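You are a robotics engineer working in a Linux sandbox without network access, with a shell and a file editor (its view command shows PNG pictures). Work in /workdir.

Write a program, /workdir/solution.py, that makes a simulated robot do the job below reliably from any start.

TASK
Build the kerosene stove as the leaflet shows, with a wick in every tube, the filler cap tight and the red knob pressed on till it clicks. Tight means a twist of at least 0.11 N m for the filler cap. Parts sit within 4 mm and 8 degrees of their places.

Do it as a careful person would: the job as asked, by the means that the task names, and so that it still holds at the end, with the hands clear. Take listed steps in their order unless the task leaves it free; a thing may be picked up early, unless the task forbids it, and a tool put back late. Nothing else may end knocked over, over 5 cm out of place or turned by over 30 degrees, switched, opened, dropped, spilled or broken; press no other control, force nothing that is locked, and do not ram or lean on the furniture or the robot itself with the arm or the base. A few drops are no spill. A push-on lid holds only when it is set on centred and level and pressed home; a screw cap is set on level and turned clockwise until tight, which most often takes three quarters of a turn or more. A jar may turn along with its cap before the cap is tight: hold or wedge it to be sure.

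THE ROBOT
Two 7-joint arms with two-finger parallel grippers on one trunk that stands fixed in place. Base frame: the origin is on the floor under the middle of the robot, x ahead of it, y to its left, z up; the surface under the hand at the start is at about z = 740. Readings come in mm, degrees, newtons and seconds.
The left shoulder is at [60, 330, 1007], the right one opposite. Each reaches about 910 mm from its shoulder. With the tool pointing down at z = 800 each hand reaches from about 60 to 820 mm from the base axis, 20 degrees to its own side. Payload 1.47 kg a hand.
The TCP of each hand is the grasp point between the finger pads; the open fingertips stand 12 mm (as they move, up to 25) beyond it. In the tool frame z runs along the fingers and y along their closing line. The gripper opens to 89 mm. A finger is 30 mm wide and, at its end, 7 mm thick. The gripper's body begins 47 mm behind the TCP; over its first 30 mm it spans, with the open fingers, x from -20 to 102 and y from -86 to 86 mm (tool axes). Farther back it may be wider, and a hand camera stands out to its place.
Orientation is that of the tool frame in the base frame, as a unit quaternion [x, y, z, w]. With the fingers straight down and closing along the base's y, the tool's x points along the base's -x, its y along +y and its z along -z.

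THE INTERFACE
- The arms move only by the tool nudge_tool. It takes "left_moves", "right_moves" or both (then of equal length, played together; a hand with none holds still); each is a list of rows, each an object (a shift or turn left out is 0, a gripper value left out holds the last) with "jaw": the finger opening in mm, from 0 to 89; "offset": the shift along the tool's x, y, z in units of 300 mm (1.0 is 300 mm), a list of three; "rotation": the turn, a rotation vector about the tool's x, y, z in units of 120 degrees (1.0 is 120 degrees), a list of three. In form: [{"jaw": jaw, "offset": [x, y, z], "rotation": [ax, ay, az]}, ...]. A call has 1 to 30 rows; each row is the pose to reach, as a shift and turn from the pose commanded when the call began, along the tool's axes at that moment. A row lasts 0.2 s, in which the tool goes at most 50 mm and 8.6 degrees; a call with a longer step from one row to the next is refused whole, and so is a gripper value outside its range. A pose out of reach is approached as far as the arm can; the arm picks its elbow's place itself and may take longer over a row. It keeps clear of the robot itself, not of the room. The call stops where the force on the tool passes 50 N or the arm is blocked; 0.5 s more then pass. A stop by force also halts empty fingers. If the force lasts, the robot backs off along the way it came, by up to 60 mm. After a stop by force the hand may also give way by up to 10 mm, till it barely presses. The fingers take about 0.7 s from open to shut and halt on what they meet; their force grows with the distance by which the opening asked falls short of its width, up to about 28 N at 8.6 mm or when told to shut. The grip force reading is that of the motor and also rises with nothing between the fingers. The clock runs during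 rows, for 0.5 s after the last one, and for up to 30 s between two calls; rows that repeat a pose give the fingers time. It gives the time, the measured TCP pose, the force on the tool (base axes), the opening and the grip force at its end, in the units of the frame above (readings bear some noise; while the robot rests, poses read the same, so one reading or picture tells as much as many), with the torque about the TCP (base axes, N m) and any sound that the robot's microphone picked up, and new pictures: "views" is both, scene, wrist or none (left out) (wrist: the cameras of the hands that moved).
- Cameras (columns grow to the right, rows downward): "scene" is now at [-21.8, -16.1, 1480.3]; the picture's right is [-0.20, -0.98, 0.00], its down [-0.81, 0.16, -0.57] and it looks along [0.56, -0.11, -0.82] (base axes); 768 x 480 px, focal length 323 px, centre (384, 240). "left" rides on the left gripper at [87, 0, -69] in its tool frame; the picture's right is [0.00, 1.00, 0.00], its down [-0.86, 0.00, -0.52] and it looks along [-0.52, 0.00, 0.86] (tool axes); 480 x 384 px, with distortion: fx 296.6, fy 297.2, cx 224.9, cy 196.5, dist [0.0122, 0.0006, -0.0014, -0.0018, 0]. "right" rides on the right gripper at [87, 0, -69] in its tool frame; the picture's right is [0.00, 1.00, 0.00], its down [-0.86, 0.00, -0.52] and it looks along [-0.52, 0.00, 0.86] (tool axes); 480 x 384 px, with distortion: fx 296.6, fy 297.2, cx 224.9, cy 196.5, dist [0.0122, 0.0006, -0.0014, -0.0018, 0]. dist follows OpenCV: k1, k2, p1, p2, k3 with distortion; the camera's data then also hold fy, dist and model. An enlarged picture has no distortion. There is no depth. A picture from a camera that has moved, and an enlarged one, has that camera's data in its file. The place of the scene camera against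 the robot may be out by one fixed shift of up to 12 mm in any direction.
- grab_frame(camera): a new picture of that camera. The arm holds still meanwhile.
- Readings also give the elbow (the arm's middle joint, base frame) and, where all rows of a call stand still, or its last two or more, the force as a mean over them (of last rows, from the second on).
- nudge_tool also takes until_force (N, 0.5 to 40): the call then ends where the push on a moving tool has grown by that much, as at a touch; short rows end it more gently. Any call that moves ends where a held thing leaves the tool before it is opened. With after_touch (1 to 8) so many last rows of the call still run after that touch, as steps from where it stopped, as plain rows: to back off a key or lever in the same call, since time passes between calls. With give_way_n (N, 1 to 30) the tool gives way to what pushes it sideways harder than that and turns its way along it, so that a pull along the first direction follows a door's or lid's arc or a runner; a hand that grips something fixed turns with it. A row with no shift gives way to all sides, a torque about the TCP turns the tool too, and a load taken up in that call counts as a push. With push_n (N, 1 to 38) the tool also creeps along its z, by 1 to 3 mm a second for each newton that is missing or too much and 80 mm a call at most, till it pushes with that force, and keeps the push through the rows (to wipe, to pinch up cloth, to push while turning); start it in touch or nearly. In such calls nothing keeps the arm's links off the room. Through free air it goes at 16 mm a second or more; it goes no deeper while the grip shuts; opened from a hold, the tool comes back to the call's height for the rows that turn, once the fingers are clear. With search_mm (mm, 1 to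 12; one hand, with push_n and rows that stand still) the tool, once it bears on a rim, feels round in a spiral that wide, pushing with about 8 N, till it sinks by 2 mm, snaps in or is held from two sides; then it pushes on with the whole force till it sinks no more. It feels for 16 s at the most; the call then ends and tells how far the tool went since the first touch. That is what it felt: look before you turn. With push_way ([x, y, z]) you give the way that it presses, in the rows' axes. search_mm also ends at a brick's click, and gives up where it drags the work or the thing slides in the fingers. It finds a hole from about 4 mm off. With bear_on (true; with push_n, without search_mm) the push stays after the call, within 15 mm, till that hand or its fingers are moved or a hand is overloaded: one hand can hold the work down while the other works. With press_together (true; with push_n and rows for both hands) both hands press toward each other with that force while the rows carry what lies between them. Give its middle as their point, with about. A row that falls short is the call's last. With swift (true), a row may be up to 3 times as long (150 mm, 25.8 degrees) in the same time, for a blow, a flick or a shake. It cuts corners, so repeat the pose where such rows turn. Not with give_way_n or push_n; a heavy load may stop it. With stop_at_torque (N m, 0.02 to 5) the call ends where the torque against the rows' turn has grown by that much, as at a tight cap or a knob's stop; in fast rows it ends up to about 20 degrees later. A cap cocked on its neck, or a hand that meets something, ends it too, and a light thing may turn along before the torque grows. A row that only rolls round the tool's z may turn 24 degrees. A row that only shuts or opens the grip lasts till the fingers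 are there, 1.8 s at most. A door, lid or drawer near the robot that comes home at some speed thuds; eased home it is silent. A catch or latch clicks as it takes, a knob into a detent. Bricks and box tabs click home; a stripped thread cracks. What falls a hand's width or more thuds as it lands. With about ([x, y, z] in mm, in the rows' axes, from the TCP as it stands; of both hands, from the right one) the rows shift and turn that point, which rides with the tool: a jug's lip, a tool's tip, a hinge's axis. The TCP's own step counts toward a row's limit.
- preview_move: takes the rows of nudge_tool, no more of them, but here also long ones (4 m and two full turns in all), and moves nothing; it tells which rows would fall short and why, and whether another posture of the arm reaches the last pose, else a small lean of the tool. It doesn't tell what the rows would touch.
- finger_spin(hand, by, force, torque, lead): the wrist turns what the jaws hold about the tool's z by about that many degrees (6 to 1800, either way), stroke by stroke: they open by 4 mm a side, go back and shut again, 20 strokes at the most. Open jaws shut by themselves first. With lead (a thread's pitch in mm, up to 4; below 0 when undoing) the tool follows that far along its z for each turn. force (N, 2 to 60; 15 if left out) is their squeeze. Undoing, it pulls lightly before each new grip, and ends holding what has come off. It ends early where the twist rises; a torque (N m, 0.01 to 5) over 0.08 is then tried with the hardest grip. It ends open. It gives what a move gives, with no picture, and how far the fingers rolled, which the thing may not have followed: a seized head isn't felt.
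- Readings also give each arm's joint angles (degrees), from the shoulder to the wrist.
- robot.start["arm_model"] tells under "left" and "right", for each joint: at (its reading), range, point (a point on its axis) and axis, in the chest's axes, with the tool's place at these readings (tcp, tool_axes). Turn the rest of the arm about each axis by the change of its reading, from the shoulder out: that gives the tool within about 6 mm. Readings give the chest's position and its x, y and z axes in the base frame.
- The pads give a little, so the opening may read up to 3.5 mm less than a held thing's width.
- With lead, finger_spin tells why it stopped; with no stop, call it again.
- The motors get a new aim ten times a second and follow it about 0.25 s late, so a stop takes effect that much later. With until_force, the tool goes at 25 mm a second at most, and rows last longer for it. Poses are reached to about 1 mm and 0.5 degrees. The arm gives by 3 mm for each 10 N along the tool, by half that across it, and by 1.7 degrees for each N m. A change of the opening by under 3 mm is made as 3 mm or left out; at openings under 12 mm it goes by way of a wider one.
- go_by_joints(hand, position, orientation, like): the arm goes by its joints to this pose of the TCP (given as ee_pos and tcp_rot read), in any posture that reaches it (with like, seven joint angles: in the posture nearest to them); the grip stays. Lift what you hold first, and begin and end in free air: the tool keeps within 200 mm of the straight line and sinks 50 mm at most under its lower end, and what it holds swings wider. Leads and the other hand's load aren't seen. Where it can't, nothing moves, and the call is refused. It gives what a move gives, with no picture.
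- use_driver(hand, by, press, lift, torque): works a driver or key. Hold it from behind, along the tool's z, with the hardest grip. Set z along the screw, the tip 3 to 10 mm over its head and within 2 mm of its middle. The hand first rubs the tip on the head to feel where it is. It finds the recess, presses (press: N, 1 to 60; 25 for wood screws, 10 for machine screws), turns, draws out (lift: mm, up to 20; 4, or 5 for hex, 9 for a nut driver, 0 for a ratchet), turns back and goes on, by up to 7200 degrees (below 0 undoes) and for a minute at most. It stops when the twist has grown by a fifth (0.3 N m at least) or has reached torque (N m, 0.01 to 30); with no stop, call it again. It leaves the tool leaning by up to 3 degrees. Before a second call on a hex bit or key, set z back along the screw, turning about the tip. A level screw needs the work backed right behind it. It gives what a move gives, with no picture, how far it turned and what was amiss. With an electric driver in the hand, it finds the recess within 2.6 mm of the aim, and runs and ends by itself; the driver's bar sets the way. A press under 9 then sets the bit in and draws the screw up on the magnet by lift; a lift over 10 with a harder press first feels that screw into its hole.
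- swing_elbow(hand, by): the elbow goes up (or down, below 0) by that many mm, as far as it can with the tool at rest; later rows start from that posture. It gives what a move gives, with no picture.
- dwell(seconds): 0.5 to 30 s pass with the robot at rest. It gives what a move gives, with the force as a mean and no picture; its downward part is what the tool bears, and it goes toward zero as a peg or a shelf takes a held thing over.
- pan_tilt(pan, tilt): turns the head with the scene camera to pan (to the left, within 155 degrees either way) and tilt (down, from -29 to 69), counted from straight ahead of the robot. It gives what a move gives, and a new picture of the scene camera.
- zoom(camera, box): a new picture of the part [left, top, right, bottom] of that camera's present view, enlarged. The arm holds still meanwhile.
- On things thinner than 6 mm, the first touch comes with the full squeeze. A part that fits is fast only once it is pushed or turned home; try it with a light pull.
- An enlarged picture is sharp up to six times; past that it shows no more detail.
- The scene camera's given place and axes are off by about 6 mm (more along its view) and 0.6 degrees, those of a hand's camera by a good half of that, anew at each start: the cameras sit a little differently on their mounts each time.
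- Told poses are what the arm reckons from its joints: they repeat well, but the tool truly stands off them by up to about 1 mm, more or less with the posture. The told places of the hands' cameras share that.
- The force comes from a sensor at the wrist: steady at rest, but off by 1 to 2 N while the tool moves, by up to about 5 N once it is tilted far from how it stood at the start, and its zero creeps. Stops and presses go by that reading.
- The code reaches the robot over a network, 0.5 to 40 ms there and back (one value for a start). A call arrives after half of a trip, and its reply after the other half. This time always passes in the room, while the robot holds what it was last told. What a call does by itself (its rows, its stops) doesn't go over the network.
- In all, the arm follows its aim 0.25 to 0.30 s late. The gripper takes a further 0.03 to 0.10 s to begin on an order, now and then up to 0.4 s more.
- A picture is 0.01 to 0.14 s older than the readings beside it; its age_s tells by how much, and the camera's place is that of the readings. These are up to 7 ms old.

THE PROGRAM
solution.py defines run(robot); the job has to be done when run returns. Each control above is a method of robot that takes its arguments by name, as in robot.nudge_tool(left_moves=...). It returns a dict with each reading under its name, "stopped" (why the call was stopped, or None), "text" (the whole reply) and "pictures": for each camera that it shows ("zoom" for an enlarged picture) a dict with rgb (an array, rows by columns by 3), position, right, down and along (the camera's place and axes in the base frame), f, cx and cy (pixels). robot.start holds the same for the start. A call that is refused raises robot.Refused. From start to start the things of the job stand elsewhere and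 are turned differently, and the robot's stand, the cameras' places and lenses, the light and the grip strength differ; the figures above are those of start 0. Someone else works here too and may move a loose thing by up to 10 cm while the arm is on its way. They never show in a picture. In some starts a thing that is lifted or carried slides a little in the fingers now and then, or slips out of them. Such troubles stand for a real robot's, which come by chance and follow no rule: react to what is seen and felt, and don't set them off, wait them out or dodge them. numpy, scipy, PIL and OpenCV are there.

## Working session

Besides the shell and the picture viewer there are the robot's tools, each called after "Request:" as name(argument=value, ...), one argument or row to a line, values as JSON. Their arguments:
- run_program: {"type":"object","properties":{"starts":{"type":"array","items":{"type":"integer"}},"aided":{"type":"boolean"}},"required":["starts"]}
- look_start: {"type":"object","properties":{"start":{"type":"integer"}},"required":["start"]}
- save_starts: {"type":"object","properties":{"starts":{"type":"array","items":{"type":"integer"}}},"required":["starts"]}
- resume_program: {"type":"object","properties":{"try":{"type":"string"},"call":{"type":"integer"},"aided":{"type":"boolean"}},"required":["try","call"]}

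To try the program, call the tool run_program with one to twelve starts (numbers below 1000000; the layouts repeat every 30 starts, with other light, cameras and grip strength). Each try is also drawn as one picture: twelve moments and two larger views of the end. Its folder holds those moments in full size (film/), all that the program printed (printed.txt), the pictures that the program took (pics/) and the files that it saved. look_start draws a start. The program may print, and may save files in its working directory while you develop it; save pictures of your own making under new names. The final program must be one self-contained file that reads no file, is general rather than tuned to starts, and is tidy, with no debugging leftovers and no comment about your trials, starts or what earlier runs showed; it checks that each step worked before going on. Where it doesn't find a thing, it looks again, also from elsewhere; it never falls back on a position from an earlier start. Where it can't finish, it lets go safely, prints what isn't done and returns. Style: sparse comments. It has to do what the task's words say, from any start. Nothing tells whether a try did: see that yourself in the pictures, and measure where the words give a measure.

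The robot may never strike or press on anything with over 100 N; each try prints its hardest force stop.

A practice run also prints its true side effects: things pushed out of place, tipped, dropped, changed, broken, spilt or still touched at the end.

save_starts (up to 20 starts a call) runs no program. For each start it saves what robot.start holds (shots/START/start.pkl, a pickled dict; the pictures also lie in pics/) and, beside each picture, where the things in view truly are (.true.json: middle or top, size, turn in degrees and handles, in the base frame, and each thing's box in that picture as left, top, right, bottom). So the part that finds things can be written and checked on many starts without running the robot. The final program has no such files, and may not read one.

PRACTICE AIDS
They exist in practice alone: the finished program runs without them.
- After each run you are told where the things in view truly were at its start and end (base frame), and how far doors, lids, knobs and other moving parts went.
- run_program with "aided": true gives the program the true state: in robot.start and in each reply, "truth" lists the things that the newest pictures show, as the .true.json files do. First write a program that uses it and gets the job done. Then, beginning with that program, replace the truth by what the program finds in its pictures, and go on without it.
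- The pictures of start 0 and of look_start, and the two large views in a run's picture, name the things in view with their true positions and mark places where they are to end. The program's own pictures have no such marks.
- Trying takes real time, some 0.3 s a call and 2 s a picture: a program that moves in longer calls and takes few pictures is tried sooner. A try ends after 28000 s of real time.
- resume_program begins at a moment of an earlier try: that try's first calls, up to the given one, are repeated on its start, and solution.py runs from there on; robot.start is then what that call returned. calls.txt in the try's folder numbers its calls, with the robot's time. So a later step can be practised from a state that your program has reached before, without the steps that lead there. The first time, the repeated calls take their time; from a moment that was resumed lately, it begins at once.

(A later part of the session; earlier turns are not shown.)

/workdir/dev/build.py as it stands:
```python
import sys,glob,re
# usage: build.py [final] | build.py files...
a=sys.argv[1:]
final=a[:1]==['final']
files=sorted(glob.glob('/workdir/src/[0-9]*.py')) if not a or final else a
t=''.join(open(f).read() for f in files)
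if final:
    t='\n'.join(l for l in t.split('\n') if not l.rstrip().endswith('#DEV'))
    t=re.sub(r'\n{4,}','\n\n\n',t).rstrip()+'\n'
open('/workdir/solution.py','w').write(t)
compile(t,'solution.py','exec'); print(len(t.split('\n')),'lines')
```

```bash
cd /workdir && cat src/20_vision.py
```

```text
# ---------------------------------------------------------------- pictures

GRAIN_UNIT = 10000


def told_pose(picture):
    pose = shift(*picture['position'])
    axes = np.column_stack([picture['right'], picture['down'], picture['along']])
    pose[:3, :3] = Rotation.from_matrix(axes).as_matrix()
    return pose


def grain_of(image, sigma):
    """Edge direction as a doubled angle, near length 1 close to a clear edge."""
    gx, gy = (cv2.Sobel(image, cv2.CV_32F, *way, scale=sigma / 8) for way in ((1, 0), (0, 1)))
    xx, yy, xy = (gx * gx).sum(2), (gy * gy).sum(2), (gx * gy).sum(2)
    floor = 0.012 ** 2 + 2 * np.median((xx + yy)[::4, ::4])
    return np.dstack([xx - yy, 2 * xy]) / (xx + yy + floor)[..., None]


class Camera:
    def __init__(self, name, picture, arm=None):
        self.name, self.arm = name, arm
        self.mount = inverse(arm.pose) @ told_pose(picture) if arm else told_pose(picture)
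        self.size = np.array(picture['rgb'].shape[1::-1])
        self.f, self.centre = picture['f'], np.array([picture['cx'], picture['cy']])
        self.doubt = np.array([2.5, 2.5, 5, 0.3, 0.3, 0.3] if arm else [9, 9, 14, 0.6, 0.6, 0.6])
        self.error = np.eye(4)
        self.white = None

    def box(self, point, radius):
        """The part of the picture around a point; None if the point is out of sight."""
        local = carry(inverse(self.arm.pose @ self.mount if self.arm else self.mount), point)
        middle = local[:2] / max(local[2], 1) * self.f + self.centre
        if (middle < 0).any() or (middle > self.size).any():
            return None
        half = self.size / 2 * np.clip(2 * self.f * radius / local[2] / self.size[1], 1 / 6, 1)
        middle = np.clip(middle, half, self.size - half)
        return [int(round(edge)) for edge in np.r_[middle - half, middle + half]]


class View:
    """An undistorted picture, its camera and where the hands and the arms' links stood.
    Before is an earlier view from the same place."""

    def __init__(self, picture, camera, hands, links):
        self.camera, self.hands, self.links = camera, hands, links
        self.rgb = picture['rgb']
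        self.size = np.array(self.rgb.shape[1::-1])
        self.f, self.centre = picture['f'], np.array([picture['cx'], picture['cy']]) - 0.5
        self.told = told_pose(picture)
        self.play = 0.002
        self.traits = {}
        self.before = None

    @property
    def pose(self):
        return self.told @ self.camera.error

    @property
    def eye(self):
        return self.pose[:3, 3]

    def project(self, points):
        local = carry(inverse(self.pose), points)
        return local[..., :2] / np.maximum(local[..., 2:], 1) * self.f + self.centre

    def covers(self, pixels, margin=3):
        return ((pixels > margin) & (pixels < self.size - 1 - margin)).all(-1)

    def scale(self, point):
        """Pixels per mm."""
        return self.f / max(carry(inverse(self.pose), point)[2], 30)

    def edges_of(self, things):
        """A tree in which to look up the edge points of these things."""
        rows = [np.zeros((0, 4))]
        for thing in things:
            key = thing.shape, (inverse(self.pose) @ thing.pose).tobytes()
            if key not in self.traits:
                self.traits[key] = Outline(self, thing.shape, thing.pose, thing.pose, (), 2.0, 0).traits
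            rows += [self.traits[key]] * bool(thing.shape.tubes)
        return cKDTree(np.vstack(rows))

    def unexplained(self, things, scale):
        """255 where neither the robot nor an edge of these things shows."""
        mask = self.free.copy()
        for pixel in self.edges_of(things).data[:, :2].round().astype(int).tolist():
            cv2.circle(mask, pixel, round(1.5 + 1.5 * scale), 0, -1)
        return mask

    def robot_hides(self, points):
        eye = self.eye
        rays, links = (points - eye) / norm(points - eye)[:, None], self.links - eye
        along = np.maximum(rays @ links.T, 0)
        hidden = (norm(links) ** 2 - along ** 2 < LINK_RADIUS ** 2).any(1)
        return hidden | np.any([hand_hides(pose, width, points, eye) for pose, width in self.hands], 0)

    @functools.lru_cache(maxsize=6)
    def closed(self, holes):
        """The picture without dark dots of up to so many pixels."""
        return cv2.morphologyEx(self.rgb, cv2.MORPH_CLOSE, cv2.getStructuringElement(cv2.MORPH_ELLIPSE, (holes, holes)))

    @functools.lru_cache(maxsize=10)
    def blurred(self, sigma, holes=1):
        return cv2.GaussianBlur(np.sqrt(self.closed(holes).astype(np.float32) / 255), (0, 0), sigma)

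    @functools.lru_cache(maxsize=40)
    def grain(self, sigma, holes):
        return np.int16(GRAIN_UNIT * grain_of(self.blurred(sigma, holes), sigma))

    def tones(self):
        """Redness, yellowness and lightness, in logarithms."""
        logs = 2 * np.log(self.blurred(1.0) + 0.03)
        return np.dstack([logs[..., 0] - logs[..., 1], logs[..., 1] - logs[..., 2], logs.max(2)]).astype(np.float16)

    def free(self):
        """255 where the robot is not in the way."""
        pixels = np.stack(np.meshgrid(*(np.arange(4, n, 8) for n in self.size)), -1)
        rays = np.dstack([(pixels - self.centre) / self.f, np.ones(pixels.shape[:2])])
        free = ~self.robot_hides(carry(self.pose, 900 * rays.reshape(-1, 3))).reshape(pixels.shape[:2])
        return cv2.resize(cv2.erode(np.uint8(free) * 255, None), self.rgb.shape[1::-1])

    def changed(self):
        """1 near what is new in the picture, apart from soft shadows."""
        old, new, patch = self.before.blurred(1.0), self.blurred(1.0), np.ones((5, 5))
        new = new - cv2.GaussianBlur(np.clip(new - old, -0.06, 0.06), (0, 0), 15)
        change = np.maximum(new - cv2.dilate(old, patch), cv2.erode(old, patch) - new).max(2)
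        return cv2.dilate(np.clip(change * 60 - 0.7, 0, 1), patch)

    @functools.lru_cache(maxsize=60)
    def painted(self, paint):
        """How well each free pixel matches a paint, and how free it is."""
        low, high = np.float32(paint).T + np.float32(self.camera.white)
        inside = np.minimum(self.tones - low, high - self.tones) / np.float32([0.1, 0.14, 0.3])
        return np.dstack([np.uint8(np.clip(inside + 0.5, 0, 1).prod(2) * self.free), self.free])


def sample(image, pixels):
    """Values of a map at a (rows, columns, 2) array of pixels; 0 outside it."""
    pixels = np.asarray(pixels, np.float32)
    return np.concatenate([cv2.remap(image, pixels[i:i + 30000], None, cv2.INTER_LINEAR)
                           for i in range(0, len(pixels), 30000)])


def agreement(grain, pixels, tangents):
    """From -1 to 1: how well the picture's edges run along the tangents."""
    tx, ty = tangents[..., 0], tangents[..., 1]
    found = sample(grain, pixels) / np.float32(GRAIN_UNIT)
    return (found[..., 0] * (ty * ty - tx * tx) - found[..., 1] * 2 * tx * ty) / (tx * tx + ty * ty + 1e-12)


class Outline:
    """A shape's visible edge points in a view and how they follow small motions about given axes."""

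    def __init__(self, view, shape, pose, axes, others, spacing, slip):
        self.view, eye = view, view.eye
        self.scale = view.scale(axes[:3, 3])
        points, tangents = shape.edges(carry(inverse(pose), eye), spacing / self.scale)
        points, tangents = carry(pose, points), tangents @ pose[:3, :3].T
        self.holes = int(shape.holes * view.scale(points[points[:, 2].argmax()])) | 1 if len(points) else 1
        across = norm(np.cross(tangents, points - eye)) / norm(points - eye)
        shown = np.diff(np.floor(np.cumsum(np.minimum(1, 2 * across))), prepend=0) > 0
        shown &= view.covers(view.project(points))
        shown[shown] = ~view.robot_hides(points[shown])
        for other in others:
            shown[shown] = ~other.hides(points[shown], eye)
        self.points, self.count = points[shown], shown.sum()
        self.pixels = view.project(self.points) + slip * self.scale
        self.tangents = view.project(self.points + 0.1 * tangents[shown]) - view.project(self.points)
        self.normals = self.tangents[:, ::-1] * [1, -1] / (norm(self.tangents)[:, None] + 1e-12)
        self.flow = self.flow_about(axes)

    def flow_about(self, axes):
        ways, arm = axes[:3, :3].T, self.points - axes[:3, 3]
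        moves = [way + 0 * arm for way in ways] + [np.cross(np.radians(way), arm) for way in ways]
        pixels = self.view.project(self.points)
        return np.stack([self.view.project(self.points + 0.01 * move) - pixels for move in moves], 2) * 100

    @property
    def traits(self):
        """Place and direction of each point, as coordinates in which to compare outlines."""
        x, y = self.normals.T
        return np.c_[self.pixels, 4 * (x * x - y * y), 8 * x * y]

    def support(self, changes, tolerance):
        return self.agreements(changes, tolerance).sum(1)

    def agreements(self, changes=np.zeros((1, 6)), tolerance=1.5):
        pixels = self.pixels + np.einsum('nij,mj->mni', self.flow, changes, optimize=True)
        sigma = 2 ** (max(0, round(2 * np.log2(max(tolerance, 0.1) / 1.5))) / 2)
        return agreement(self.view.grain(sigma, self.holes), pixels, self.tangents.astype(np.float32))

    def offsets(self, width):
        """Distance along each normal to the likeliest edge, and a weight for it."""
        steps = np.arange(-width - 1, width + 1.1, 0.5)
        line = self.pixels[:, None] + steps[:, None] * self.normals[:, None]
        along = 1.3 * self.normals[:, None, ::-1] * [1, -1]
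        profile = sum(sample(self.view.blurred(0.8, self.holes), line + k * along) for k in (-1, 0, 1)) / 3
        slope, steps = norm(profile[:, 2:] - profile[:, :-2]), steps[2:-2]
        before, here, after = slope[:, :-2], slope[:, 1:-1], slope[:, 2:]
        peaks = here * (here >= before) * (here >= after)
        best = (np.sqrt(peaks) * np.exp(-(steps / width) ** 2)).argmax(1)
        a, b, c, peak = (rows[np.arange(self.count), best] for rows in (before, here, after, peaks))
        offset = steps[best] + 0.5 * np.clip(0.5 * (a - c) / (a - 2 * b + c - 1e-9), -1, 1)
        return offset, (peak > 0.01) * peak / (peak + 0.03)


class Fit:
    """Finds a shape's pose in views. Motions count along and about the axes; doubt is their spread."""

    def __init__(self, shape, pose, axes, doubt, views, others=()):
        self.shape, self.start, self.axes, self.views, self.others = shape, pose, axes, views, others
        self.doubt = np.maximum(np.array(doubt, float), 1e-3)
        self.change = np.zeros(6)
        self.spread = self.doubt
        self.slips = {view: np.zeros(2) for view in views}
        self.seen = 0

    @property
    def pose(self):
        return self.axes @ motion(self.change) @ inverse(self.axes) @ self.start

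    def outlines(self, spacing=4.0):
        axes = self.axes @ shift(*self.change[:3])
        outlines = [Outline(view, self.shape, self.pose, axes, self.others, spacing, self.slips[view])
                    for view in self.views]
        return [outline for outline in outlines if outline.count >= 6]

    def search(self, rounds=6, tries=500):
        """Narrows a cloud of guesses down on the best supported pose."""
        dice = np.random.default_rng(0)
        cover = np.diag(self.doubt ** 2)
        for _ in range(rounds):
            outlines = self.outlines(6.0)
            if not outlines:
                break
            changes = dice.multivariate_normal(np.zeros(6), cover, tries, method='eigh') * (np.arange(tries) > 0)[:, None]
            score = 0
            for outline in outlines:
                across = np.einsum('ni,nij->nj', outline.normals, outline.flow)
                stray = np.sqrt(np.mean((across @ cover * across).sum(1)))
                score = score + outline.support(changes, min(0.6 * stray, 12)) / np.sqrt(outline.count)
            score = score / sum(np.sqrt(outline.count) for outline in outlines)
            score -= 0.004 * (((self.change + changes) / self.doubt) ** 2).sum(1)
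            best = changes[np.argsort(-score)[:tries // 25]]
            self.change = self.change + best[:5].mean(0)
            cover = 0.8 * np.cov(best.T) + 0.2 * cover
        return self

    def align(self):
        """Lets each view slip to where it fits best; refining then shares out what they differ by."""
        for view in self.views:
            axes = shift(*self.axes[:3, 3] - view.eye) @ view.pose
            single = Fit(self.shape, self.pose, axes, [1.5, 1.5, 0, 0, 0, 0], [view], self.others)
            self.slips[view] = single.search(4, 200).change[:2]
        return self

    def refine(self, widths=(3, 2, 1.5, 1.5), calibrate=False):
        """Least squares on the nearest edges, with the cameras' mounting errors if asked."""
        cameras = list({view.camera.name: view.camera for view in self.views}.values()) if calibrate else []
        shared = 6 + 6 * len(cameras)
        for width in widths:
            outlines = self.outlines()
            rows, offsets, weights = [], [], []
            for i, outline in enumerate(outlines):
                row = np.zeros((outline.count, shared + 2 * len(outlines)))
                row[:, :6] = np.einsum('ni,nij->nj', outline.normals, outline.flow)
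                if calibrate:
                    k = 6 + 6 * cameras.index(outline.view.camera)
                    row[:, k:k + 6] = -np.einsum('ni,nij->nj', outline.normals, outline.flow_about(outline.view.pose))
                row[:, shared + 2 * i:shared + 2 * i + 2] = outline.normals * outline.scale
                offset, weight = outline.offsets(width)
                rows.append(row), offsets.append(offset), weights.append(weight)
            if not outlines:
                break
            rows, offsets, weights = np.vstack(rows), np.concatenate(offsets), np.concatenate(weights)
            so_far = np.concatenate([self.change] + [np.r_[c.error[:3, 3], turn_of(c.error)] for c in cameras]
                                    + [self.slips[outline.view] for outline in outlines])
            play = [[o.view.play * (100 + norm(o.view.eye - self.axes[:3, 3]))] * 2 for o in outlines]
            prior = np.concatenate([self.doubt] + [c.doubt for c in cameras] + play) ** -2
            step = np.zeros(len(prior))
            for _ in range(5):
                robust = weights / (1 + ((offsets - rows @ step) / (width / 3)) ** 2)
                normal = rows.T * robust @ rows + np.diag(prior)
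                step = np.linalg.solve(normal, rows.T @ (robust * offsets) - prior * so_far)
            self.change = self.change + step[:6]
            self.spread = np.sqrt(np.diag(np.linalg.inv(normal))[:6])
            for outline, slip in zip(outlines, step[shared:].reshape(-1, 2)):
                self.slips[outline.view] += slip
            for i, camera in enumerate(cameras):
                camera.error = camera.error @ motion(step[6 + 6 * i:12 + 6 * i])
        return self

    def evidence(self, spacing=4.0):
        """For each view the edge points that no other thing accounts for, and the support for them."""
        for outline in self.outlines(spacing):
            own = outline.view.edges_of(self.others).query(outline.traits, distance_upper_bound=3)[0] > 3
            yield outline.view, outline.pixels[own], outline.agreements()[0, own]

    def quality(self, spacing=4.0):
        """Near 0 for a wrong pose, toward 1 for a right one."""
        support = np.concatenate([[]] + [support for *_, support in self.evidence(spacing)])
        self.seen = len(support)
        return float(support.sum() / (self.seen + 10))

    def weaker_side(self):
        """The quality on the worse side of the axis; low for a rod that is fitted to some single edge."""
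        total = seen = 0
        for view, pixels, support in self.evidence():
            foot, top = view.project(carry(self.pose, np.outer([0, 50], UP)))
            left = (pixels - foot) @ ((top - foot)[::-1] * [1, -1]) > 0
            total += len(support) * min((support[side].sum() + 1) / (side.sum() + 3) for side in (left, ~left))
            seen += len(support)
        return float(total / (seen + 1))


def balance(camera, views, middle):
    """Takes the colour of the table's top, the least red of the light ones, as the white from which paints count."""
    x, y = np.meshgrid(np.arange(-170, 171, 10.0), np.arange(-550, 551, 10.0))
    points = np.stack([x + middle[0], y + middle[1], 0 * x + TABLE], -1)
    tones = []
    for view in views:
        if view.camera is camera:
            pixels = view.project(points)
            tones.append(sample(np.float32(view.tones), pixels)[view.covers(pixels)])
    tones = np.vstack(tones)
    tones = tones[(np.abs(tones[:, 0] + 0.1) < 0.3) & (np.abs(tones[:, 1] - 0.1) < 0.4)]
    tones = tones[tones[:, 2] > np.percentile(tones[:, 2], 35)]
    camera.white = np.percentile(tones, 12, 0)
    for _ in range(4):
        camera.white = np.median(tones[np.abs(tones[:, 0] - camera.white[0]) < 0.05], 0)
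```

```bash
cd /workdir && cat src/30_things.py | sed -n 200,420p
```

```text
    def flat(self):
        """The nearest pose in which it rests flat on the table, a board or the tank."""
        hinge, angle = np.cross(UP, self.pose[:3, 2]), lean(self.pose)
        hinge *= (90 * round(angle / 90) - angle) / (norm(hinge) + 1e-9)
        pose = shift(*self.middle) @ turn(*hinge) @ shift(*-self.middle) @ self.pose
        lowest = self.shape.lowest(pose)
        return shift(z=min(TABLE - lowest, BOARD - lowest, SHELF - lowest, key=abs)) @ pose


# ---------------------------------------------------------------- finding things

class Area:
    """A rectangle of the table as a grid, and the views that show it."""

    def __init__(self, views, low, high, step=2.0):
        self.views, self.step = views, step
        self.xy = np.stack(np.meshgrid(*(np.arange(a, b, step) for a, b in zip(low, high)), indexing='ij'), -1)

    def flatten(self, view, image, z):
        """A view's map as it lies on the level plane at that height."""
        corner = np.array([[0, self.step, self.xy[0, 0, 0]], [self.step, 0, self.xy[0, 0, 1]], [0, 0, z], [0, 0, 1]])
        lens = np.array([[view.f, 0, view.centre[0]], [0, view.f, view.centre[1]], [0, 0, 1]])
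        return cv2.warpPerspective(image, lens @ inverse(view.pose)[:3] @ corner, self.xy.shape[1::-1],
                                   flags=cv2.INTER_LINEAR | cv2.WARP_INVERSE_MAP)

    def paint(self, paint, z):
        """The share of the views in which each point at that height shows the paint."""
        total = np.zeros(self.xy.shape, np.float32)
        for view in self.views:
            total += self.flatten(view, view.painted(paint), z)
        return total[..., 0] / (total[..., 1] + 75)

    def novelty(self, z):
        """Lower where the views show no change."""
        changes = [self.flatten(view, view.changed, z) for view in self.views if view.before]
        return 0.35 + 0.65 * np.max(changes, 0) if changes else np.ones(self.xy.shape[:2], np.float32)

    def grains(self, heights, known):
        """The edges on which the views agree at each height, apart from those of the known things."""
        totals = np.zeros((len(heights),) + self.xy.shape[:2] + (3,), np.float32)
        for view in self.views:
            scale = view.scale(np.r_[self.xy.mean((0, 1)), TABLE])
            weight, unknown = np.float32(min(scale, 1.5) ** 2 / 255), view.unexplained(known, min(scale, 3))
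            for total, z in zip(totals, heights):
                free = weight * cv2.erode(self.flatten(view, view.free, z), None)[..., None]
                grain = grain_of(self.flatten(view, view.blurred(0.8), z), 1.0)
                total[..., :2] += free * grain * (self.flatten(view, unknown, z) > 128)[..., None]
                total[..., 2:] += free
        return totals[..., :2] / (totals[..., 2:] + 0.5)

    def gather(self, image, points, values=1.0):
        """At each place, the mean of a map at these offsets from it, times the values."""
        reach = int(np.abs(points).max() / self.step) + 4
        cells = np.arange(-reach, reach + 1) * self.step
        along_x, along_y = (np.maximum(1 - np.abs(cells - points[:, i, None]) / self.step, 0) for i in (0, 1))
        return cv2.filter2D(image, -1, np.float32((along_x.T * values) @ along_y / len(points)))

    def likeness(self, marks):
        score = 0
        for paint, weight, radius, heights in marks:
            found = sum(self.paint(paint, TABLE + 5 + z) for z in heights) / len(heights)
            found = cv2.GaussianBlur(found, (0, 0), (1 + 0.03 * radius) / self.step)
            score = score + weight * self.gather(found, circle(0, 0, radius, 0, 12 + 2 * radius)[0])
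        return score

    def outlined(self, grain, points, tangents):
        """At each place, how well the edges follow an outline."""
        tx, ty = tangents[:, 0], tangents[:, 1]
        return self.gather(grain[..., 0], points, tx * tx - ty * ty) - self.gather(grain[..., 1], points, 2 * tx * ty)

    def peaks(self, score, apart):
        score = score.copy()
        while score.max() > 0.1:
            cell = np.unravel_index(score.argmax(), score.shape)
            yield float(score[cell]), cell
            score[norm(self.xy - self.xy[cell]) < apart] = 0


def standing_guesses(kind, area, others):
    """Likely parts by their colours, as they stand on the table or in holders."""
    score = area.likeness(kind.marks)
    for other in others:
        if not kind.tumbles or other.kind is STOVE:
            score[norm(area.xy - other.middle[:2]) < other.kind.radius + 0.6 * kind.radius] = 0
    floor = BOARD if kind.holder else TABLE + 5 * (kind.tipping > 0)
    for likeness, cell in area.peaks(score, 8 + kind.radius):
        yield likeness, Part(kind, shift(*area.xy[cell], floor), in_holder=kind.holder is not None)


def stray_guesses(kind, area, floors, known):
    """Likely parts by their outline from above, standing or lying on any of the floors."""
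    radius, half = kind.radius, kind.height / 2
    rim, level = max(row[2:] for row in kind.shape.rims)
    ways = {level: [(kind.rest(), *circle(0, 0, rim, 0, 48))]}
    if kind.may_lie:
        sides = [segment((-half, y, 0), (half, y, 0), 30) for y in (-radius, radius)]
        ends = [segment((x, -radius, 0), (x, radius, 0), int(30 * radius / half)) for x in (-half, half)]
        beyond = [(points + (half + 12) * np.sign(points[:, :1]) * [1, 0, 0], tangents[:, [1, 0, 2]])
                  for points, tangents in (segment((-15, y, 0), (15, y, 0), 8) for y in (-radius, radius))]
        lines = [np.vstack(rows) for rows in zip(*sides, *ends, *beyond)]
        ways[radius] = [(kind.rest(90, angle), *(carry(turn(z=angle), rows) for rows in lines))
                        for angle in np.arange(0, 180, min(15, 220 / half))]
    best, poses = np.zeros(area.xy.shape[:2], np.float32), []
    which = np.zeros(best.shape, int)
    for level, rests in ways.items():
        for floor, grain in zip(floors, area.grains(floors + level, known)):
            grain = cv2.GaussianBlur(grain, (0, 0), (0.5 + 0.06 * radius) / area.step)
            tint = (0.3 + area.paint(kind.paint, floor + level)) * area.novelty(floor + level)
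            for rest, points, tangents in rests:
                score = area.outlined(grain, points, tangents) * area.gather(tint, 0.6 * points)
                which[score > best], best = len(poses), np.maximum(best, score)
                poses.append(shift(z=floor) @ rest)
    return [(likeness, Part(kind, shift(*area.xy[cell]) @ poses[which[cell]], stray=True))
            for likeness, cell in itertools.islice(area.peaks(best, 5 + 0.6 * kind.span), 40)]


def best_turn(shape, pose, views, others, period):
    """The pose turned about its own axis, and shifted a little, to where the pictures support it best."""
    changes = np.array([[x, y, 0, 0, 0, 0] for x in range(-9, 10, 3) for y in range(-9, 10, 3)], float)
    options = []
    for angle in range(0, period, 4):
        fit = Fit(shape, pose @ turn(z=angle), pose, [0] * 6, views, others)
        support = sum((o.support(changes, 3.5 * o.scale) for o in fit.outlines(6.0)), np.zeros(len(changes)))
        fit.change = changes[support.argmax()]
        options.append((support.max(), fit.pose))
    return max(options, key=lambda option: option[0])[1]


def nearest_views(views, point, count, others=()):
    def worth(view):
        hidden = view.robot_hides(point[None])[0] or any(other.hides(point[None], view.eye)[0] for other in others)
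        return view.scale(point) * view.covers(view.project(point), 0) * (1 - 0.7 * hidden)

    return [view for view in sorted(views, key=worth, reverse=True)[:count] if worth(view) > 0]


def telltale_support(kind, fit):
    """Above 0 where the telltale shows, below 0 where it should and does not."""
    if kind.telltale is None:
        return 0.0
    sign = Fit(kind.telltale, fit.pose, fit.axes, [0] * 6, fit.views, fit.others)
    sign.slips = fit.slips
    return sign.quality(2.5) - 0.3 * sign.seen / (sign.seen + 10)


def recognise(part, views, others):
    """Moves a guessed part to its best fit in the views and gives the quality of that."""
    kind, poses = part.kind, [part.pose]
    others = [other for other in others if norm(other.pose[:2, 3] - part.middle[:2]) < 260]
    views = nearest_views(views, part.middle, 5, others)
    if kind.period:
        poses = [best_turn(kind.shape, part.pose, views[:2], others, kind.period)]
    elif kind.tumbles:
        poses += [shift(*part.middle) @ turn(z=angle) @ turn(y=tip) @ shift(z=-kind.height / 2)
                  for tip, angle in [(0, 0), (180, 0)] + [(90, angle) for angle in range(0, 360, 30)]]
    elif kind.telltale and not part.in_holder:
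        poses.append(part.pose @ kind.flip)
    stray, tipping = 2.5 + 0.05 * kind.radius, part.tipping
    doubt = [stray, stray, (4 + 0.05 * kind.span * part.stray) if tipping > 0.5 else 1, tipping, tipping, 2 * bool(kind.period)]
    shape = kind.shape + kind.holder if part.in_holder else kind.shape
    fits = [Fit(shape, pose, pose @ shift(z=kind.height / 2), doubt, views, others).search().refine() for pose in poses]
    worths = [fit.quality() + 0.5 * telltale_support(kind, fit) for fit in fits]
    fit = fits[np.argmax(worths)]
    if len(fits) > 1: log('   ways', sorted([(round(w, 2), round(f.quality(), 2), round(lean(f.pose))) for w, f in zip(worths, fits)])[::-1][:5])  #DEV
    part.pose = fit.pose @ kind.flip if kind.reversible and lean(fit.pose) > 90 else fit.pose
    if part.in_holder:
        bare = Fit(kind.shape, fit.pose, fit.axes, [0] * 6, views, others + [Thing(kind.holder, fit.pose)])
        bare.slips = fit.slips
        return min(fit.quality(), bare.quality() + 0.1)
    return min(fit.quality(), fit.weaker_side() + 0.13) if kind.slender else fit.quality()


def close_fit(part, views, others):
    """The exact pose of a known part; resting flat where the pictures allow that."""
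    kind, tipping, spin = part.kind, 0.6 * part.tipping, 1.5 * bool(part.kind.period)
    shape = kind.shape + kind.holder if part.in_holder else kind.shape
    others = [other for other in others if other.shape is not kind.holder or norm(other.pose[:2, 3] - part.middle[:2]) > 15]
    doubt = [2.5, 2.5, 0.3 if part.in_holder else 2, tipping, tipping, spin]
    fit = Fit(shape, part.pose, part.axes, doubt, views, others).search().align().refine()
    flat = Part(kind, Part(kind, fit.pose).flat())
    if norm(turn_of(inverse(flat.pose) @ fit.pose)) < 0.7 * part.tipping and norm(flat.pose[:3, 3] - fit.pose[:3, 3]) < 6:
        doubt = [1.5, 1.5, 0.2, 0.1, 0.1, 2 if 45 < lean(flat.pose) < 135 else spin]
        level = Fit(shape, flat.pose, shift(*flat.middle), doubt, views, others).search(3).align().refine()
        return level if level.quality() > fit.quality() - 0.1 else fit
    return fit


def detect(count, guesses, views, others):
    """The best fitting of the guessed parts that take up no room of the others."""
    tried, found = [], []
    for likeness, part in itertools.islice((guess for guess in guesses if not guess[1].clashes(others)), count + 14):
        if len(found) == count and min(worth for worth, _, other in tried if other in found) > likeness + 0.7:
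            break
        quality = recognise(part, views, others)
        tried.append((quality + likeness, quality, part))
        found = []
        for worth, quality, part in sorted(tried, key=lambda row: -row[0]):
            if len(found) < count and (quality > 0.42 or quality > 0.3 and worth > 0.8) and not part.clashes(others + found):
                found.append(part)
    if tried: log(part.kind.name, [(round(w - q, 2), round(q, 2)) for w, q, _ in tried])  #DEV
    return found


def find_leaflet(views, tank):
    """The leaflet stands behind the work, facing the robot."""
    fits = []
    for x, y in itertools.product(range(140, 400, 80), range(-360, 460, 80)):
        pose = shift(tank[0] + x, tank[1] + y, TABLE)
        fits.append(Fit(LEAFLET, pose, pose, [30, 30, 0, 0, 0, 6], views[:1]).search(7, 300))
    fits = sorted(fits, key=Fit.quality)[-3:]
    fits = [Fit(LEAFLET, fit.pose, fit.pose, [6, 6, 1, 0, 0.5, 1.5], views).search(5) for fit in fits]
    best = max(fits, key=Fit.quality)
    log('leaflet', best.pose[:2, 3], round(heading(best.pose)), round(best.quality(), 2))  #DEV
    return [Leaflet(LEAFLET_BULK, best.pose)] if best.quality() > 0.25 else []
```

```bash
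cd /workdir && cat src/50_bench.py
```

```text
# ---------------------------------------------------------------- the workplace

MIDDLE = np.array([520.0, 0.0, TABLE])


class Obstacles:
    def __init__(self, things, boards):
        self.points = np.vstack([np.zeros((0, 3))] + [thing.cloud for thing in things])
        self.boards = boards

    def gap(self, arm, pose, width, floor=TABLE):
        """Room around the hand and the forearm, up to 25. The ground is known well and counts as farther."""
        middle, half = hand_boxes(round(width))
        lowest = (carry(pose, middle)[:, 2] - half @ np.abs(pose[2, :3])).min()
        ground = min(lowest - floor, hand_distance(pose, width, self.boards) if lowest < BOARD + 8 else 8.5)
        if ground < 0:
            return 3 * (ground - 1)
        points = self.points[np.abs(self.points[:, :2] - pose[:2, 3]).max(1) < 550]
        gap = min(3 * (ground - 1), hand_distance(pose, width, points))
        wrist = arm.wrist(pose)
        forearm = arm.shoulder + np.outer([1, 0.87, 0.74], wrist)
        points = points[points[:, 2] > forearm[:, 2].min() - LINK_RADIUS - 25]
        return min(gap, norm(points[:, None] - forearm).min(initial=100) - LINK_RADIUS)

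    def rooms(self, kind, pose):
        """How far a part stands, seen from above, from the things and from the boards that rise beside it."""
        axis, floor = carry(pose, np.outer(np.linspace(0, kind.height, 7), UP)), kind.shape.lowest(pose)
        return [norm(points[points[:, 2] > floor + 4, None, :2] - axis[:, :2]).min(0, initial=200) - kind.radius
                for points in (self.points, self.boards)]

    def carrying_gap(self, arm, pose, width):
        gap = self.gap(arm, pose, width)
        if arm.load:
            kind, held = arm.load.kind, pose @ arm.hold
            local = carry(inverse(held), self.points)
            near = (norm(local[:, :2]) < kind.radius + 25) & (np.abs(local[:, 2] - kind.height / 2) < kind.height / 2 + 25)
            gap = min(gap, kind.shape.distance(local[near]).min(initial=25), kind.shape.lowest(held) - BOARD)
        return gap


class Bench:
    """The table as the cameras have shown it, and the ways over it."""

    def __init__(self, robot):
        self.robot = robot
        self.arms = [Arm(robot, 'left'), Arm(robot, 'right')]
        self.cameras = {name: Camera(name, robot.start['pictures'][name], arm)
                        for name, arm in zip(('left', 'right', 'scene'), self.arms + [None])}
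        self.tank = None
        self.fixtures, self.loose, self.fitted, self.first_views = [], [], [], []
        self.boards, self.ground, self.bounds = np.zeros((0, 3)), np.zeros((0, 4)), np.zeros((1, 3))
        self.detours = itertools.cycle([(0, 300, 0), (130, 250, 40), (-60, 400, -35)])

    def parts(self):
        for part in self.fitted:
            part.pose = self.tank.pose @ part.seat
        return [self.tank] * (self.tank is not None) + self.fitted + self.loose

    def things(self, *without):
        """All that stands on the table."""
        return [thing for thing in self.parts() + self.fixtures if thing not in without]

    def obstacles(self, *without):
        return Obstacles(self.things(*without), self.boards)

    def around(self, point, *without):
        """What may hide something at that point."""
        for arm in self.arms:
            if arm.load:
                arm.load.pose = arm.pose @ arm.hold
        things = self.things() + [arm.load for arm in self.arms if arm.load]
        return [thing for thing in things if thing not in without and norm(thing.pose[:2, 3] - point[:2]) < 260]

    def missing(self, kind):
        known = self.loose + self.fitted + [arm.load for arm in self.arms if arm.load]
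        return kind.count - sum(part.kind is kind for part in known)

    def outside(self, points):
        """How far points lie beyond the stretch of table on which the work was laid out."""
        return (points[..., :2] @ self.bounds[:, :2].T + self.bounds[:, 2]).max(-1)

    def clearings(self, part):
        """Some free and flat spots amid the work, to set a part down on; the handiest first."""
        size = part.kind.span if lean(part.pose) > 45 else part.kind.radius
        spots = self.ground[(self.ground[:, 3] > min(size + 15, 60)) & (self.outside(self.ground) < 20)]
        room = cKDTree(self.obstacles(part).points[:, :2]).query(spots[:, :2])[0]
        worth = np.minimum(room, 120) + np.minimum(spots[:, 3], 60) - 0.25 * norm(spots[:, :2] - (430, 0))
        chosen = []
        for i in np.argsort(-worth):
            if room[i] > size + 20 and all(norm(spots[i, :3] - spot) > 100 for spot in chosen):
                chosen.append(spots[i, :3])
        return chosen[:4]

    # -- ways

    def way(self, arm, goal, jaw=None):
        """Up, across and down, as low as leaves room; None if there is no such way or the arm cannot follow it."""
        obstacles, start, width = self.obstacles(), arm.aim, max(arm.width, jaw or 0)
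        ends = [(pose[:3, 3], obstacles.carrying_gap(arm, pose, width)) for pose in (start, goal)]
        ends = [(end, min(gap - 1, 0.7 * gap)) for end, gap in ends]

        def clear(a, b):
            steps = int(norm(a[:3, 3] - b[:3, 3]) / 20 + norm(turn_of(inverse(a) @ b)) / 10) + 2
            return all(obstacles.carrying_gap(arm, pose, width)
                       > min([18] + [gap + 0.1 * norm(pose[:2, 3] - end[:2]) for end, gap in ends])
                       for pose in arm.between(a, b, np.linspace(0, 1, steps)))

        def exits(pose, height, sideways):
            """The free ways from a pose up to that height."""
            def raised(low, back=0):
                return arm.within_reach(shift(*polar(-back, arm.bearing(low[:3, 3])), height - low[2, 3]) @ low)

            ways = [[pose, raised(pose)]] + [[pose, raised(pose), raised(pose, 80)]] * sideways
            asides = [shift(*polar(110, angle)) @ pose for angle in range(0, 360, 45) if sideways]
            ways += [[pose, aside, raised(aside)] for aside in asides if arm.slack(aside) > 5]
            return [way for way in ways if all(clear(a, b) for a, b in zip(way, way[1:]))]

        for sideways, height in itertools.product((False, True), np.arange(max(start[2, 3], goal[2, 3]), 1250, 20)):
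            for up, down in itertools.product(exits(start, height, sideways), exits(goal, height, sideways)):
                if clear(up[-1], down[-1]):
                    log(f'  way {arm.name} at {height:.0f} {len(up)} {len(down)} to', goal[:3, 3])  #DEV
                    way = up + down[::-1]
                    way = [b for a, b in zip(way, way[1:]) if not np.allclose(a, b, atol=0.001)] or [goal]
                    return way if arm.can_follow(*way) else None
        return None

    def travel(self, arm, goal, jaw=None):
        way = self.way(arm, goal, jaw)
        if not way and arm.twisted:
            self.unwind(arm)
            way = self.way(arm, goal, jaw)
        if not way:
            raise Trouble(f'there is no free way for the {arm.name} hand')
        arm.move(*way, jaw=jaw, speed=25 if arm.load else 45)
        arm.raise_elbow()

    def unwind(self, arm):
        """Takes an arm home by its joints, from as high as it can rise."""
        for height in range(1170, 960, -50):
            way = self.way(arm, arm.within_reach(shift(z=max(0, height - arm.aim[2, 3])) @ arm.aim))
            if way:
                arm.move(*way, speed=25)
                return arm.untwist()
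        raise Trouble(f'the {arm.name} arm is stuck')

    def park(self, arm):
        if not np.allclose(arm.aim, arm.home, rtol=0.01, atol=0.05):
            try:
                self.travel(arm, arm.home)
            except Trouble:
                return self.unwind(arm)
        if np.abs(arm.read('joint angles') - arm.HOME_JOINTS).max() > 30:
            arm.untwist()

    def ready(self, arm):
        """Gives this arm the room and a good posture."""
        self.park(self.arms[arm.side > 0])
        if arm.twisted:
            self.park(arm)

    def hover_to_see(self, arm, point, distance, winding):
        """Brings the hand's camera over a point, with the wrist rolled about so far; tells whether it could."""
        options = []
        for wind, tilt, aside, more in itertools.product(range(25, 340, 10), range(-10, 50, 10), (10, 18, 26, 34), (0, 60)):
            axes = tool_down(arm.bearing(point) + wind * arm.side, tilt)
            eye = point - (distance + more) * (axes @ turn(y=-aside))[:3, 2]
            pose = shift(*eye - carry(axes, self.cameras[arm.name].mount[:3, 3])) @ axes
            if pose[2, 3] > 1040 and arm.slack(pose) > 10:
                options.append((abs(wind - winding) + 0.7 * abs(tilt) + 0.5 * abs(aside - 26) + 0.2 * more, pose))
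        obstacles = self.obstacles()
        for _, pose in sorted(options, key=lambda option: option[0]):
            if obstacles.carrying_gap(arm, pose, arm.width) > 20:
                self.ready(arm)
                with contextlib.suppress(Trouble):
                    self.travel(arm, pose)
                    return True
                break
        return False

    # -- looking

    def look(self, name, point=None, radius=0):
        """A list with one new view of the point, or of all that the camera sees; empty if it is out of sight."""
        camera = self.cameras[name]
        box = [0, 0, *camera.size.tolist()] if point is None else camera.box(point, radius)
        if box is None:
            return []
        picture = self.robot.zoom(camera=name, box=box)['pictures']['zoom']
        view = View(picture, camera, [(arm.pose, arm.width) for arm in self.arms],
                    np.vstack([arm.links() for arm in self.arms]))
        note_view(view, picture)  #DEV
        return [view]

    def look_over_table(self):
        for arm in self.arms:
            self.park(arm)
        views = [view for x in (380, 660) for y in (-340, 0, 340) for view in self.look('scene', [x, y, 780], 190)]
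        for view, before in zip(views, self.first_views):
            view.before = before
        return views

    def look_round(self, point, radius):
        """Close views of a point from all sides."""
        arm, views = self.arms[int(point[1] < 0)], []
        for winding in (70, 180, 290):
            if self.hover_to_see(arm, point, 410, winding):
                views += self.look(arm.name, point, radius)
        self.park(arm)
        return views + self.look('scene', point, radius)

    def fly_over(self, middle):
        """The hands' views of the table and closer ones of its middle, each time from other places."""
        ahead, aside, roll = next(self.detours)
        middle, views, close = middle + 70 * UP, [], []
        for arm in self.arms:
            views += self.look(arm.name)
            board = middle + [ahead, aside * arm.side, -50]
            for point, distance, winding in ((board, 450, 230), (middle, 370, 290), (middle, 370, 180),
                                             (middle, 370, 70), (board, 450, 80)):
                if self.hover_to_see(arm, point, distance, winding + roll):
                    views += self.look(arm.name)
                    close += self.look(arm.name, point, 125) if point is middle else []
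            self.park(arm)
        return views, close

    def stove(self):
        """The tank with those fitted parts that show clear edges, and those parts."""
        shape = TANK
        parts = [part for part in self.fitted if part.kind.name in ('red knob', 'filler cap', 'heat shield')]
        for part in parts:
            shape += part.shape.moved(*part.seat[:3, 3])
        if any(part.kind.name == 'outer sleeve' for part in self.fitted):
            shape += tube(57, 71, 160)
        return shape, parts

    def find_tank(self, views):
        shape, parts = self.stove()
        if self.tank:
            pose = self.tank.pose
            fit = Fit(shape, pose, pose, [3, 3, 0, 0, 0, 1.5], nearest_views(views, self.tank.middle, 2),
                      [part for part in self.fitted if part not in parts])
            if fit.search().refine().quality() > 0.45:
                self.tank.pose = fit.pose
                return
        guesses = standing_guesses(replace(STOVE, shape=shape), Area(views, (200, -550), (950, 550), 3), [])
        found = detect(1, guesses, views, [])
        if not found:
            raise Trouble('the tank is not to be seen')
        self.tank = Part(STOVE, shift(*found[0].pose[:2, 3], TABLE) @ turn(z=heading(found[0].pose)))

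    def calibrate(self, close, scene):
        """Takes the cameras' mounting errors from the tank, which all of them see."""
        pose = self.tank.pose
        singles = [Fit(TANK, pose, pose, [9, 9, 0, 0, 0, 1], [view]).search(8) for view in close]
        singles = [single for single in singles if single.quality() > 0.4]
        if len({single.views[0].camera for single in singles}) < 2 or len(singles) < 4:
            raise Trouble('the hands do not see the tank')
        pose = pose @ motion(np.mean([single.change for single in singles], 0))
        fit = Fit(TANK, pose, pose @ shift(z=80), [6, 6, 0, 0, 0, 1], [single.views[0] for single in singles])
        for view, single in zip(fit.views, singles):
            found, meant = (carry(p, 80 * UP) for p in (single.pose, pose))
            fit.slips[view] = (view.project(found) - view.project(meant)) / view.scale(meant)
        fit.refine((4, 4, 3, 2, 1.5), True)
        axes, camera = fit.pose @ shift(z=80), self.cameras['scene']
        seen = Fit(TANK, fit.pose, axes, [15, 15, 0, 0, 0, 1], scene).search(8)
        camera.error = inverse(camera.mount) @ fit.pose @ inverse(seen.pose) @ camera.mount @ camera.error
        seen = Fit(TANK, fit.pose, axes, [0] * 6, scene).refine((4, 3, 2, 1.5, 1.5), True)
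        log('calibrated', fit.pose[:3, 3], heading(fit.pose), fit.quality(), seen.quality(), [c.error[:3, 3] for c in self.cameras.values()])  #DEV
        if min(fit.quality(), seen.quality()) < 0.45:
            raise Trouble('the cameras do not agree on the tank')
        self.tank.pose = fit.pose

    def get_bearings(self):
        """The first look at the table."""
        self.tank, self.fixtures, self.loose = None, [], []
        for camera in self.cameras.values():
            camera.error = np.eye(4)
        scene, whole = self.look_over_table(), self.look('scene')
        balance(self.cameras['scene'], whole, MIDDLE)
        try:
            self.find_tank(scene)
        except Trouble:
            views = self.fly_over(MIDDLE)[0]
            for arm in self.arms:
                balance(self.cameras[arm.name], views, MIDDLE)
            self.find_tank(scene + views)
        self.fixtures = find_leaflet(whole + scene, self.tank.pose[:3, 3])
        views, close = self.fly_over(self.tank.pose[:3, 3])
        self.calibrate(close, scene)
        for camera in self.cameras.values():
            balance(camera, scene + views, self.tank.pose[:3, 3])
        self.map_ground(scene + views)
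        self.find_parts(scene + views, wary=False)
        if any(self.missing(kind) for kind in KINDS.values()):
            self.survey(KINDS.values())
        self.first_views = scene
        self.bounds = ConvexHull(np.vstack([self.tank.cloud] + [part.middle for part in self.loose])[:, :2]).equations

    def survey(self, needed, spot=None):
        """Looks for the parts anew, first near a spot, then all over while a needed one is missing."""
        for round_ in range(3):
            views = self.look_over_table()
            self.find_tank(views)
            if spot is not None and not round_:
                views += self.look_round(spot, 150)
            else:
                wide, close = self.fly_over(self.tank.pose[:3, 3])
                self.map_ground(views + wide)
                views += wide + close
            self.find_parts(views, wary=True)
            if not any(self.missing(kind) for kind in needed):
                return

    def table(self, views):
        x, y = self.tank.pose[:2, 3]
        return Area(views, (x - 330, y - 680), (x + 420, y + 680))

    def map_ground(self, views):
        """Notes where the boards lie, and for the bare places how far the next thing or edge is."""
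        area, ground = self.table(views), []
        for paint, z in ((BARE, TABLE), (WOOD, BOARD)):
            mask = cv2.morphologyEx(np.uint8(area.paint(paint, z) > 0.45), cv2.MORPH_OPEN, np.ones((3, 3)))
            margin = area.step * cv2.distanceTransform(np.pad(mask, 1), cv2.DIST_L2, 3)[1:-1, 1:-1]
            ground.append(np.dstack([area.xy, 0 * margin + z, margin])[::5, ::5].reshape(-1, 4))
        spots = area.xy[::2, ::2][cv2.dilate(mask, None, iterations=2)[::2, ::2] > 0]
        self.boards, self.ground = np.c_[spots, np.full(len(spots), BOARD)], np.vstack(ground)

    def still_there(self, part, views):
        others = self.around(part.middle, part)
        fit = Fit(part.shape, part.pose, part.axes, [2, 2, 1.5, 1, 1, 0], nearest_views(views, part.middle, 3, others), others)
        return fit.search(4).refine().quality() > 0.28 or fit.seen < 25

    def guesses(self, kind, table, strays):
        if not strays:
            return list(itertools.islice(standing_guesses(kind, table, self.parts()), 60))
        stove = Area(table.views, self.tank.pose[:2, 3] - 130, self.tank.pose[:2, 3] + 130)
        guesses = (stray_guesses(kind, table, TABLE + 9 * np.arange(4), self.things())
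                   + stray_guesses(kind, stove, TABLE + 9 * np.arange(4, 20), self.things()))
        return sorted(guesses, key=lambda guess: -guess[0])

    def find_parts(self, views, wary):
        """Keeps the loose parts that are still there and adds the missing ones. Those in doubt get a closer look."""
        self.loose = [part for part in self.loose if self.still_there(part, views)]
        note_bench(self, views)  #DEV
        table = self.table(views)
        for strays, kind in itertools.product((False, True), KINDS.values()):
            guesses = self.guesses(kind, table, strays) if self.missing(kind) else []
            for _ in range(3):
                others = [thing for thing in self.things() if thing.shape is not kind.holder]
                found = detect(self.missing(kind), guesses, views, others)
                for part in found:
                    guesses = [guess for guess in guesses if not guess[1].clashes([part])]
                    if part.in_holder:
                        self.note_holder(part)
                    if part.in_holder or not (wary or strays or kind.tumbles) or self.confirm(part):
                        self.loose.append(part)
                        if not part.in_holder: log('  ', part.kind.name, part.middle, 'lean %.1f' % lean(part.pose), 'axis', part.pose[:3, 2])  #DEV
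                if not found or not self.missing(kind):
                    break

    def note_holder(self, part):
        self.fixtures = [thing for thing in self.fixtures if norm(thing.pose[:2, 3] - part.pose[:2, 3]) > 15]
        self.fixtures.append(Thing(part.kind.holder, part.pose))

    def confirm(self, part):
        views = self.look_round(part.middle, 25 + part.kind.span)
        dump('close', dict(kind=part.kind.name, pose=part.pose, stray=part.stray, views=[(v.number, v.pose, v.play) for v in views], others=[(name_of(o.shape), o.pose) for o in self.things()]))  #DEV
        quality = recognise(part, views, self.things())
        if quality > 0.45:
            part.pose, part.examined = close_fit(part, views, self.around(part.middle, part)).pose, True
        log(f'   examined {part.kind.name} q {quality:.2f}', part.middle)  #DEV
        return quality > 0.45

    def refit(self, part, arm):
        """Measures a loose part from close by."""
        views = self.look(arm.name, part.middle, 25 + part.kind.span) + self.look('scene', part.middle, 45 + part.kind.span)
        fit = close_fit(part, views, self.around(part.middle, part))
        note_fit('refit', fit, part.pose)  #DEV
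        if fit.quality() < 0.35:
            raise Trouble(f'the {part.kind.name} is not where it was')
        part.pose = fit.pose

    def sight(self, arm, point, radius):
        """Follows the tank, and gives new views of the point that agree with it."""
        views, (shape, parts), followed = [], self.stove(), False
        for view in self.look(arm.name, point, radius) + self.look('scene', point, radius + 20):
            others = self.around(point, self.tank, *parts)
            fit = Fit(shape, self.tank.pose, shift(*point), [2, 2, 1.5, 0, 0, 0.6], [view], others)
            sure = fit.search(4).refine().quality() > 0.4 and fit.seen > 60
            note_fit('tank', fit, self.tank.pose)  #DEV
            if sure and view.camera.arm:
                self.tank.pose = shift(z=TABLE - fit.pose[2, 3]) @ fit.pose
            if sure:
                view.told, view.play = self.tank.pose @ inverse(fit.pose) @ view.told, 0.0005
            if sure or view.camera.arm:
                views.append(view)
            followed |= sure
        if not followed:
            raise Trouble('the tank is not where it was')
        return views
```

```bash
cd /workdir && cat dev/t52.py dev/t53.py dev/t33.py; python3 dev/build.py
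```

```text
__name__='x'
exec(open('/workdir/dev/t33.py').read())
b=bench_of('031_start165'); kind=KINDS['wick']
B=Builder.__new__(Builder); B.bench=b
b.loose=[p for p in b.loose if p.kind is not kind]
print([ (t.pose[:3,3]) for t in b.fixtures])
part=Part(kind,shift(239.4,355.4,749)@kind.rest(90,26.8),stray=True); b.loose.append(part)
seat=b.tank.pose@B.free_seats(kind)[0]
pl=Planner(b,part)
print('clear',b.clearings(part),'outside',b.outside(part.middle))
for base,least,pose,grip,takes in pl.grasps(part.pose,shift(430,0,740)@kind.rest(90,0)):
    take=min(takes,key=lambda t:slant(pose@t)); tool=pose@take
    row=[]
    for arm in b.arms:
        ts=[t for t in takes if slant(pose@t)<slant(tool)+1]
        row.append((arm.name[0],[round(arm.slack(pose@t)) for t in ts],round(pl.obstacles.gap(arm,tool,19,749),1),round(min(pl.taking(arm,pose,grip,t)[0] for t in takes),1)))
    print(type(grip).__name__,grip.level,'slant %.0f'%slant(tool),tool[:3,3],row)
__name__='x'
exec(open('/workdir/dev/t33.py').read())
run,count=sys.argv[1],int(sys.argv[2])
b=bench_of(run); kind=KINDS['wick']
B=Builder.__new__(Builder); B.bench=b
b.loose=[p for p in b.loose if p.kind is not kind]
H=np.array([t.pose[:2,3] for t in b.fixtures if t.shape is not LEAFLET_BULK and t.pose[1,3]>b.tank.pose[1,3]])
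seat=b.tank.pose@B.free_seats(kind)[0]
rng=np.random.default_rng(2); ob=b.obstacles(); tree=cKDTree(b.boards[:,:2]); done=0; stuck=[]
cases=[(239.4,355.4,26.8)]*('165' in run)
while done<count:
    x,y,ang=cases.pop() if cases else (*rng.uniform(H.min(0)-25,H.max(0)+25),rng.uniform(0,180))
    part=Part(kind,shift(x,y,BOARD)@kind.rest(90,ang),stray=True)
    if kind.shape.distance(carry(inverse(part.pose),ob.points)).min()<-1 or tree.query([x,y])[0]>3: continue
    if min(Thing(WICK_HOLDER,shift(*h,BOARD)).distance(carry(part.pose,np.outer(np.arange(5,50,3),UP))).min() for h in H)<4: continue
    done+=1; t=time.time(); story=[]
    for step in range(4):
        pl=Planner(b,part); plans=pl.plans(part.pose,seat)
        if plans: story.append(f'direct {plans[0].cost:.0f}'); break
        p=next(pl.stopovers(seat),None)
        if p: story.append(f'stopover {p.cost:.0f} {type(p.grip).__name__}{p.grip.level} {p.arm.name} slant {slant(p.pose@p.take):.0f}'); break
        s=pl.shoves(); s=s and s[0]
        if not s: story.append('STUCK'); stuck.append((x,y,ang)); break
        way=s[3][:3,3]; story.append(f'shove {norm(way):.0f} ax{abs(way@part.pose[:3,2])/norm(way):.0f} slant{slant(s[2]):.0f}')
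        part.pose=shift(*way*(1-10/norm(way)))@part.pose
    print('%.0f %.0f %.0f'%(x,y,ang),story,'%.0fs'%(time.time()-t),flush=True)
im=np.full((700,500,3),255,np.uint8); o=H.min(0)-50
P=lambda p:tuple(int(v) for v in (np.array(p[:2])-o)*2.5)
for h in H: cv2.circle(im,P(h),28,(0,80,160),2)
for x,y,a in stuck: cv2.line(im,P(np.array([x,y])+polar(21,a)),P(np.array([x,y])-polar(21,a)),(200,0,0),3)
cv2.imwrite(f'/workdir/view/s_{run}.png',im); print('stuck',len(stuck),'of',count)
exec(open('/workdir/dev/off.py').read())
import types
np.set_printoptions(precision=1,suppress=True)
def log(*a): pass
def bench_of(run,idx=-1):
    d=rundir(run); ns=[n for t,n in dumps(d) if t=='bench']
    b,vs=list(notes(run))[0]
    n=ns[idx]
    class R: start={f'{h}_{k}':v for h in('left','right') for k,v in (('ee_pos',[330,370,1150]),('tcp_rot',[0,1,0,0]))}
    b.arms=[Arm(R,'left'),Arm(R,'right')]
    for a in b.arms: a.aim=a.home
    b.map_ground(vs)
    first=list(notes(run))
    b.tank=Part(STOVE,n['tank']); b.loose,b.fitted,b.fixtures=(things_of(n[g]) for g in ('loose','fitted','fixtures'))
    for t in b.fixtures:
        if t.shape is LEAFLET_BULK: t.__class__=Leaflet
    b.bounds=ConvexHull(np.vstack([b.tank.cloud]+[t.pose[:3,3] for t in b.fixtures if t.shape is not LEAFLET_BULK]+[t.middle for t in b.loose]+[b.boards])[:,:2]).equations
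    return b
if __name__=='__main__':
    run,name,count=sys.argv[1],sys.argv[2],int(sys.argv[3])
    b=bench_of(run,int(sys.argv[4]) if len(sys.argv)>4 else -1); kind=KINDS[name]
    B=Builder.__new__(Builder); B.bench=b
    b.loose=[p for p in b.loose if p.kind is not kind or p.pose[2,2]>.9]
    seat=b.tank.pose@B.free_seats(kind)[0]
    rng=np.random.default_rng(1); ob=b.obstacles(); tree=cKDTree(b.boards[:,:2]); done=0
    print('fitted',[p.kind.name for p in b.fitted])
    while done<count:
        mode=rng.choice(['wall','edge','shelf'] if name=='wick' else ['wall','edge'])
        a=rng.uniform(150,330); c=b.tank.pose[:2,3]
        if mode=='wall': xy=c+polar(111.2+kind.radius+rng.choice([0,0,8,20]),a); z=TABLE; ang=a+rng.choice([90,-90])
        elif mode=='shelf': xy=c+polar(68.3+kind.radius+rng.choice([0,0,8,20]),a); z=TABLE+55; ang=a+rng.choice([90,-90])
        else:
            p=c+polar(rng.uniform(130,260),a); d,i=tree.query(p)
            if not 25<d<50: continue
            n=(p-b.boards[i,:2])/d; xy=b.boards[i,:2]+n*(kind.radius-3+rng.choice([0,0,6])); z=TABLE; ang=np.degrees(np.arctan2(n[1],n[0]))+rng.choice([90,-90])
        part=Part(kind,shift(*xy,z)@kind.rest(90,ang),stray=True)
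        if kind.shape.distance(carry(inverse(part.pose),ob.points)).min()<-1: continue
        if mode=='wall' and ob.rooms(kind,part.pose)[1].min()<-4: continue
        done+=1; t=time.time(); story=[]
        for step in range(4):
            pl=Planner(b,part); plans=pl.plans(part.pose,seat)
            if plans: story.append(f'direct {plans[0].cost:.0f}'); break
            p=next(pl.stopovers(seat),None)
            if p: story.append(f'stopover {p.cost:.0f} {type(p.grip).__name__}'); break
            s=pl.shoves(); s=s and s[0]
            if not s: story.append('STUCK'); break
            way=s[3][:3,3]; story.append(f'shove {norm(way):.0f} ax{abs(way@part.pose[:3,2])/norm(way):.0f} slant{slant(s[2]):.0f}')
            part.pose=shift(*way*(1-10/norm(way)))@part.pose
            if norm(part.middle[:2]-c)>112: part.pose=part.flat()
        print(mode,xy,'r%.0f'%norm(xy-c),story,'%.0fs'%(time.time()-t),flush=True)
2325 lines
```

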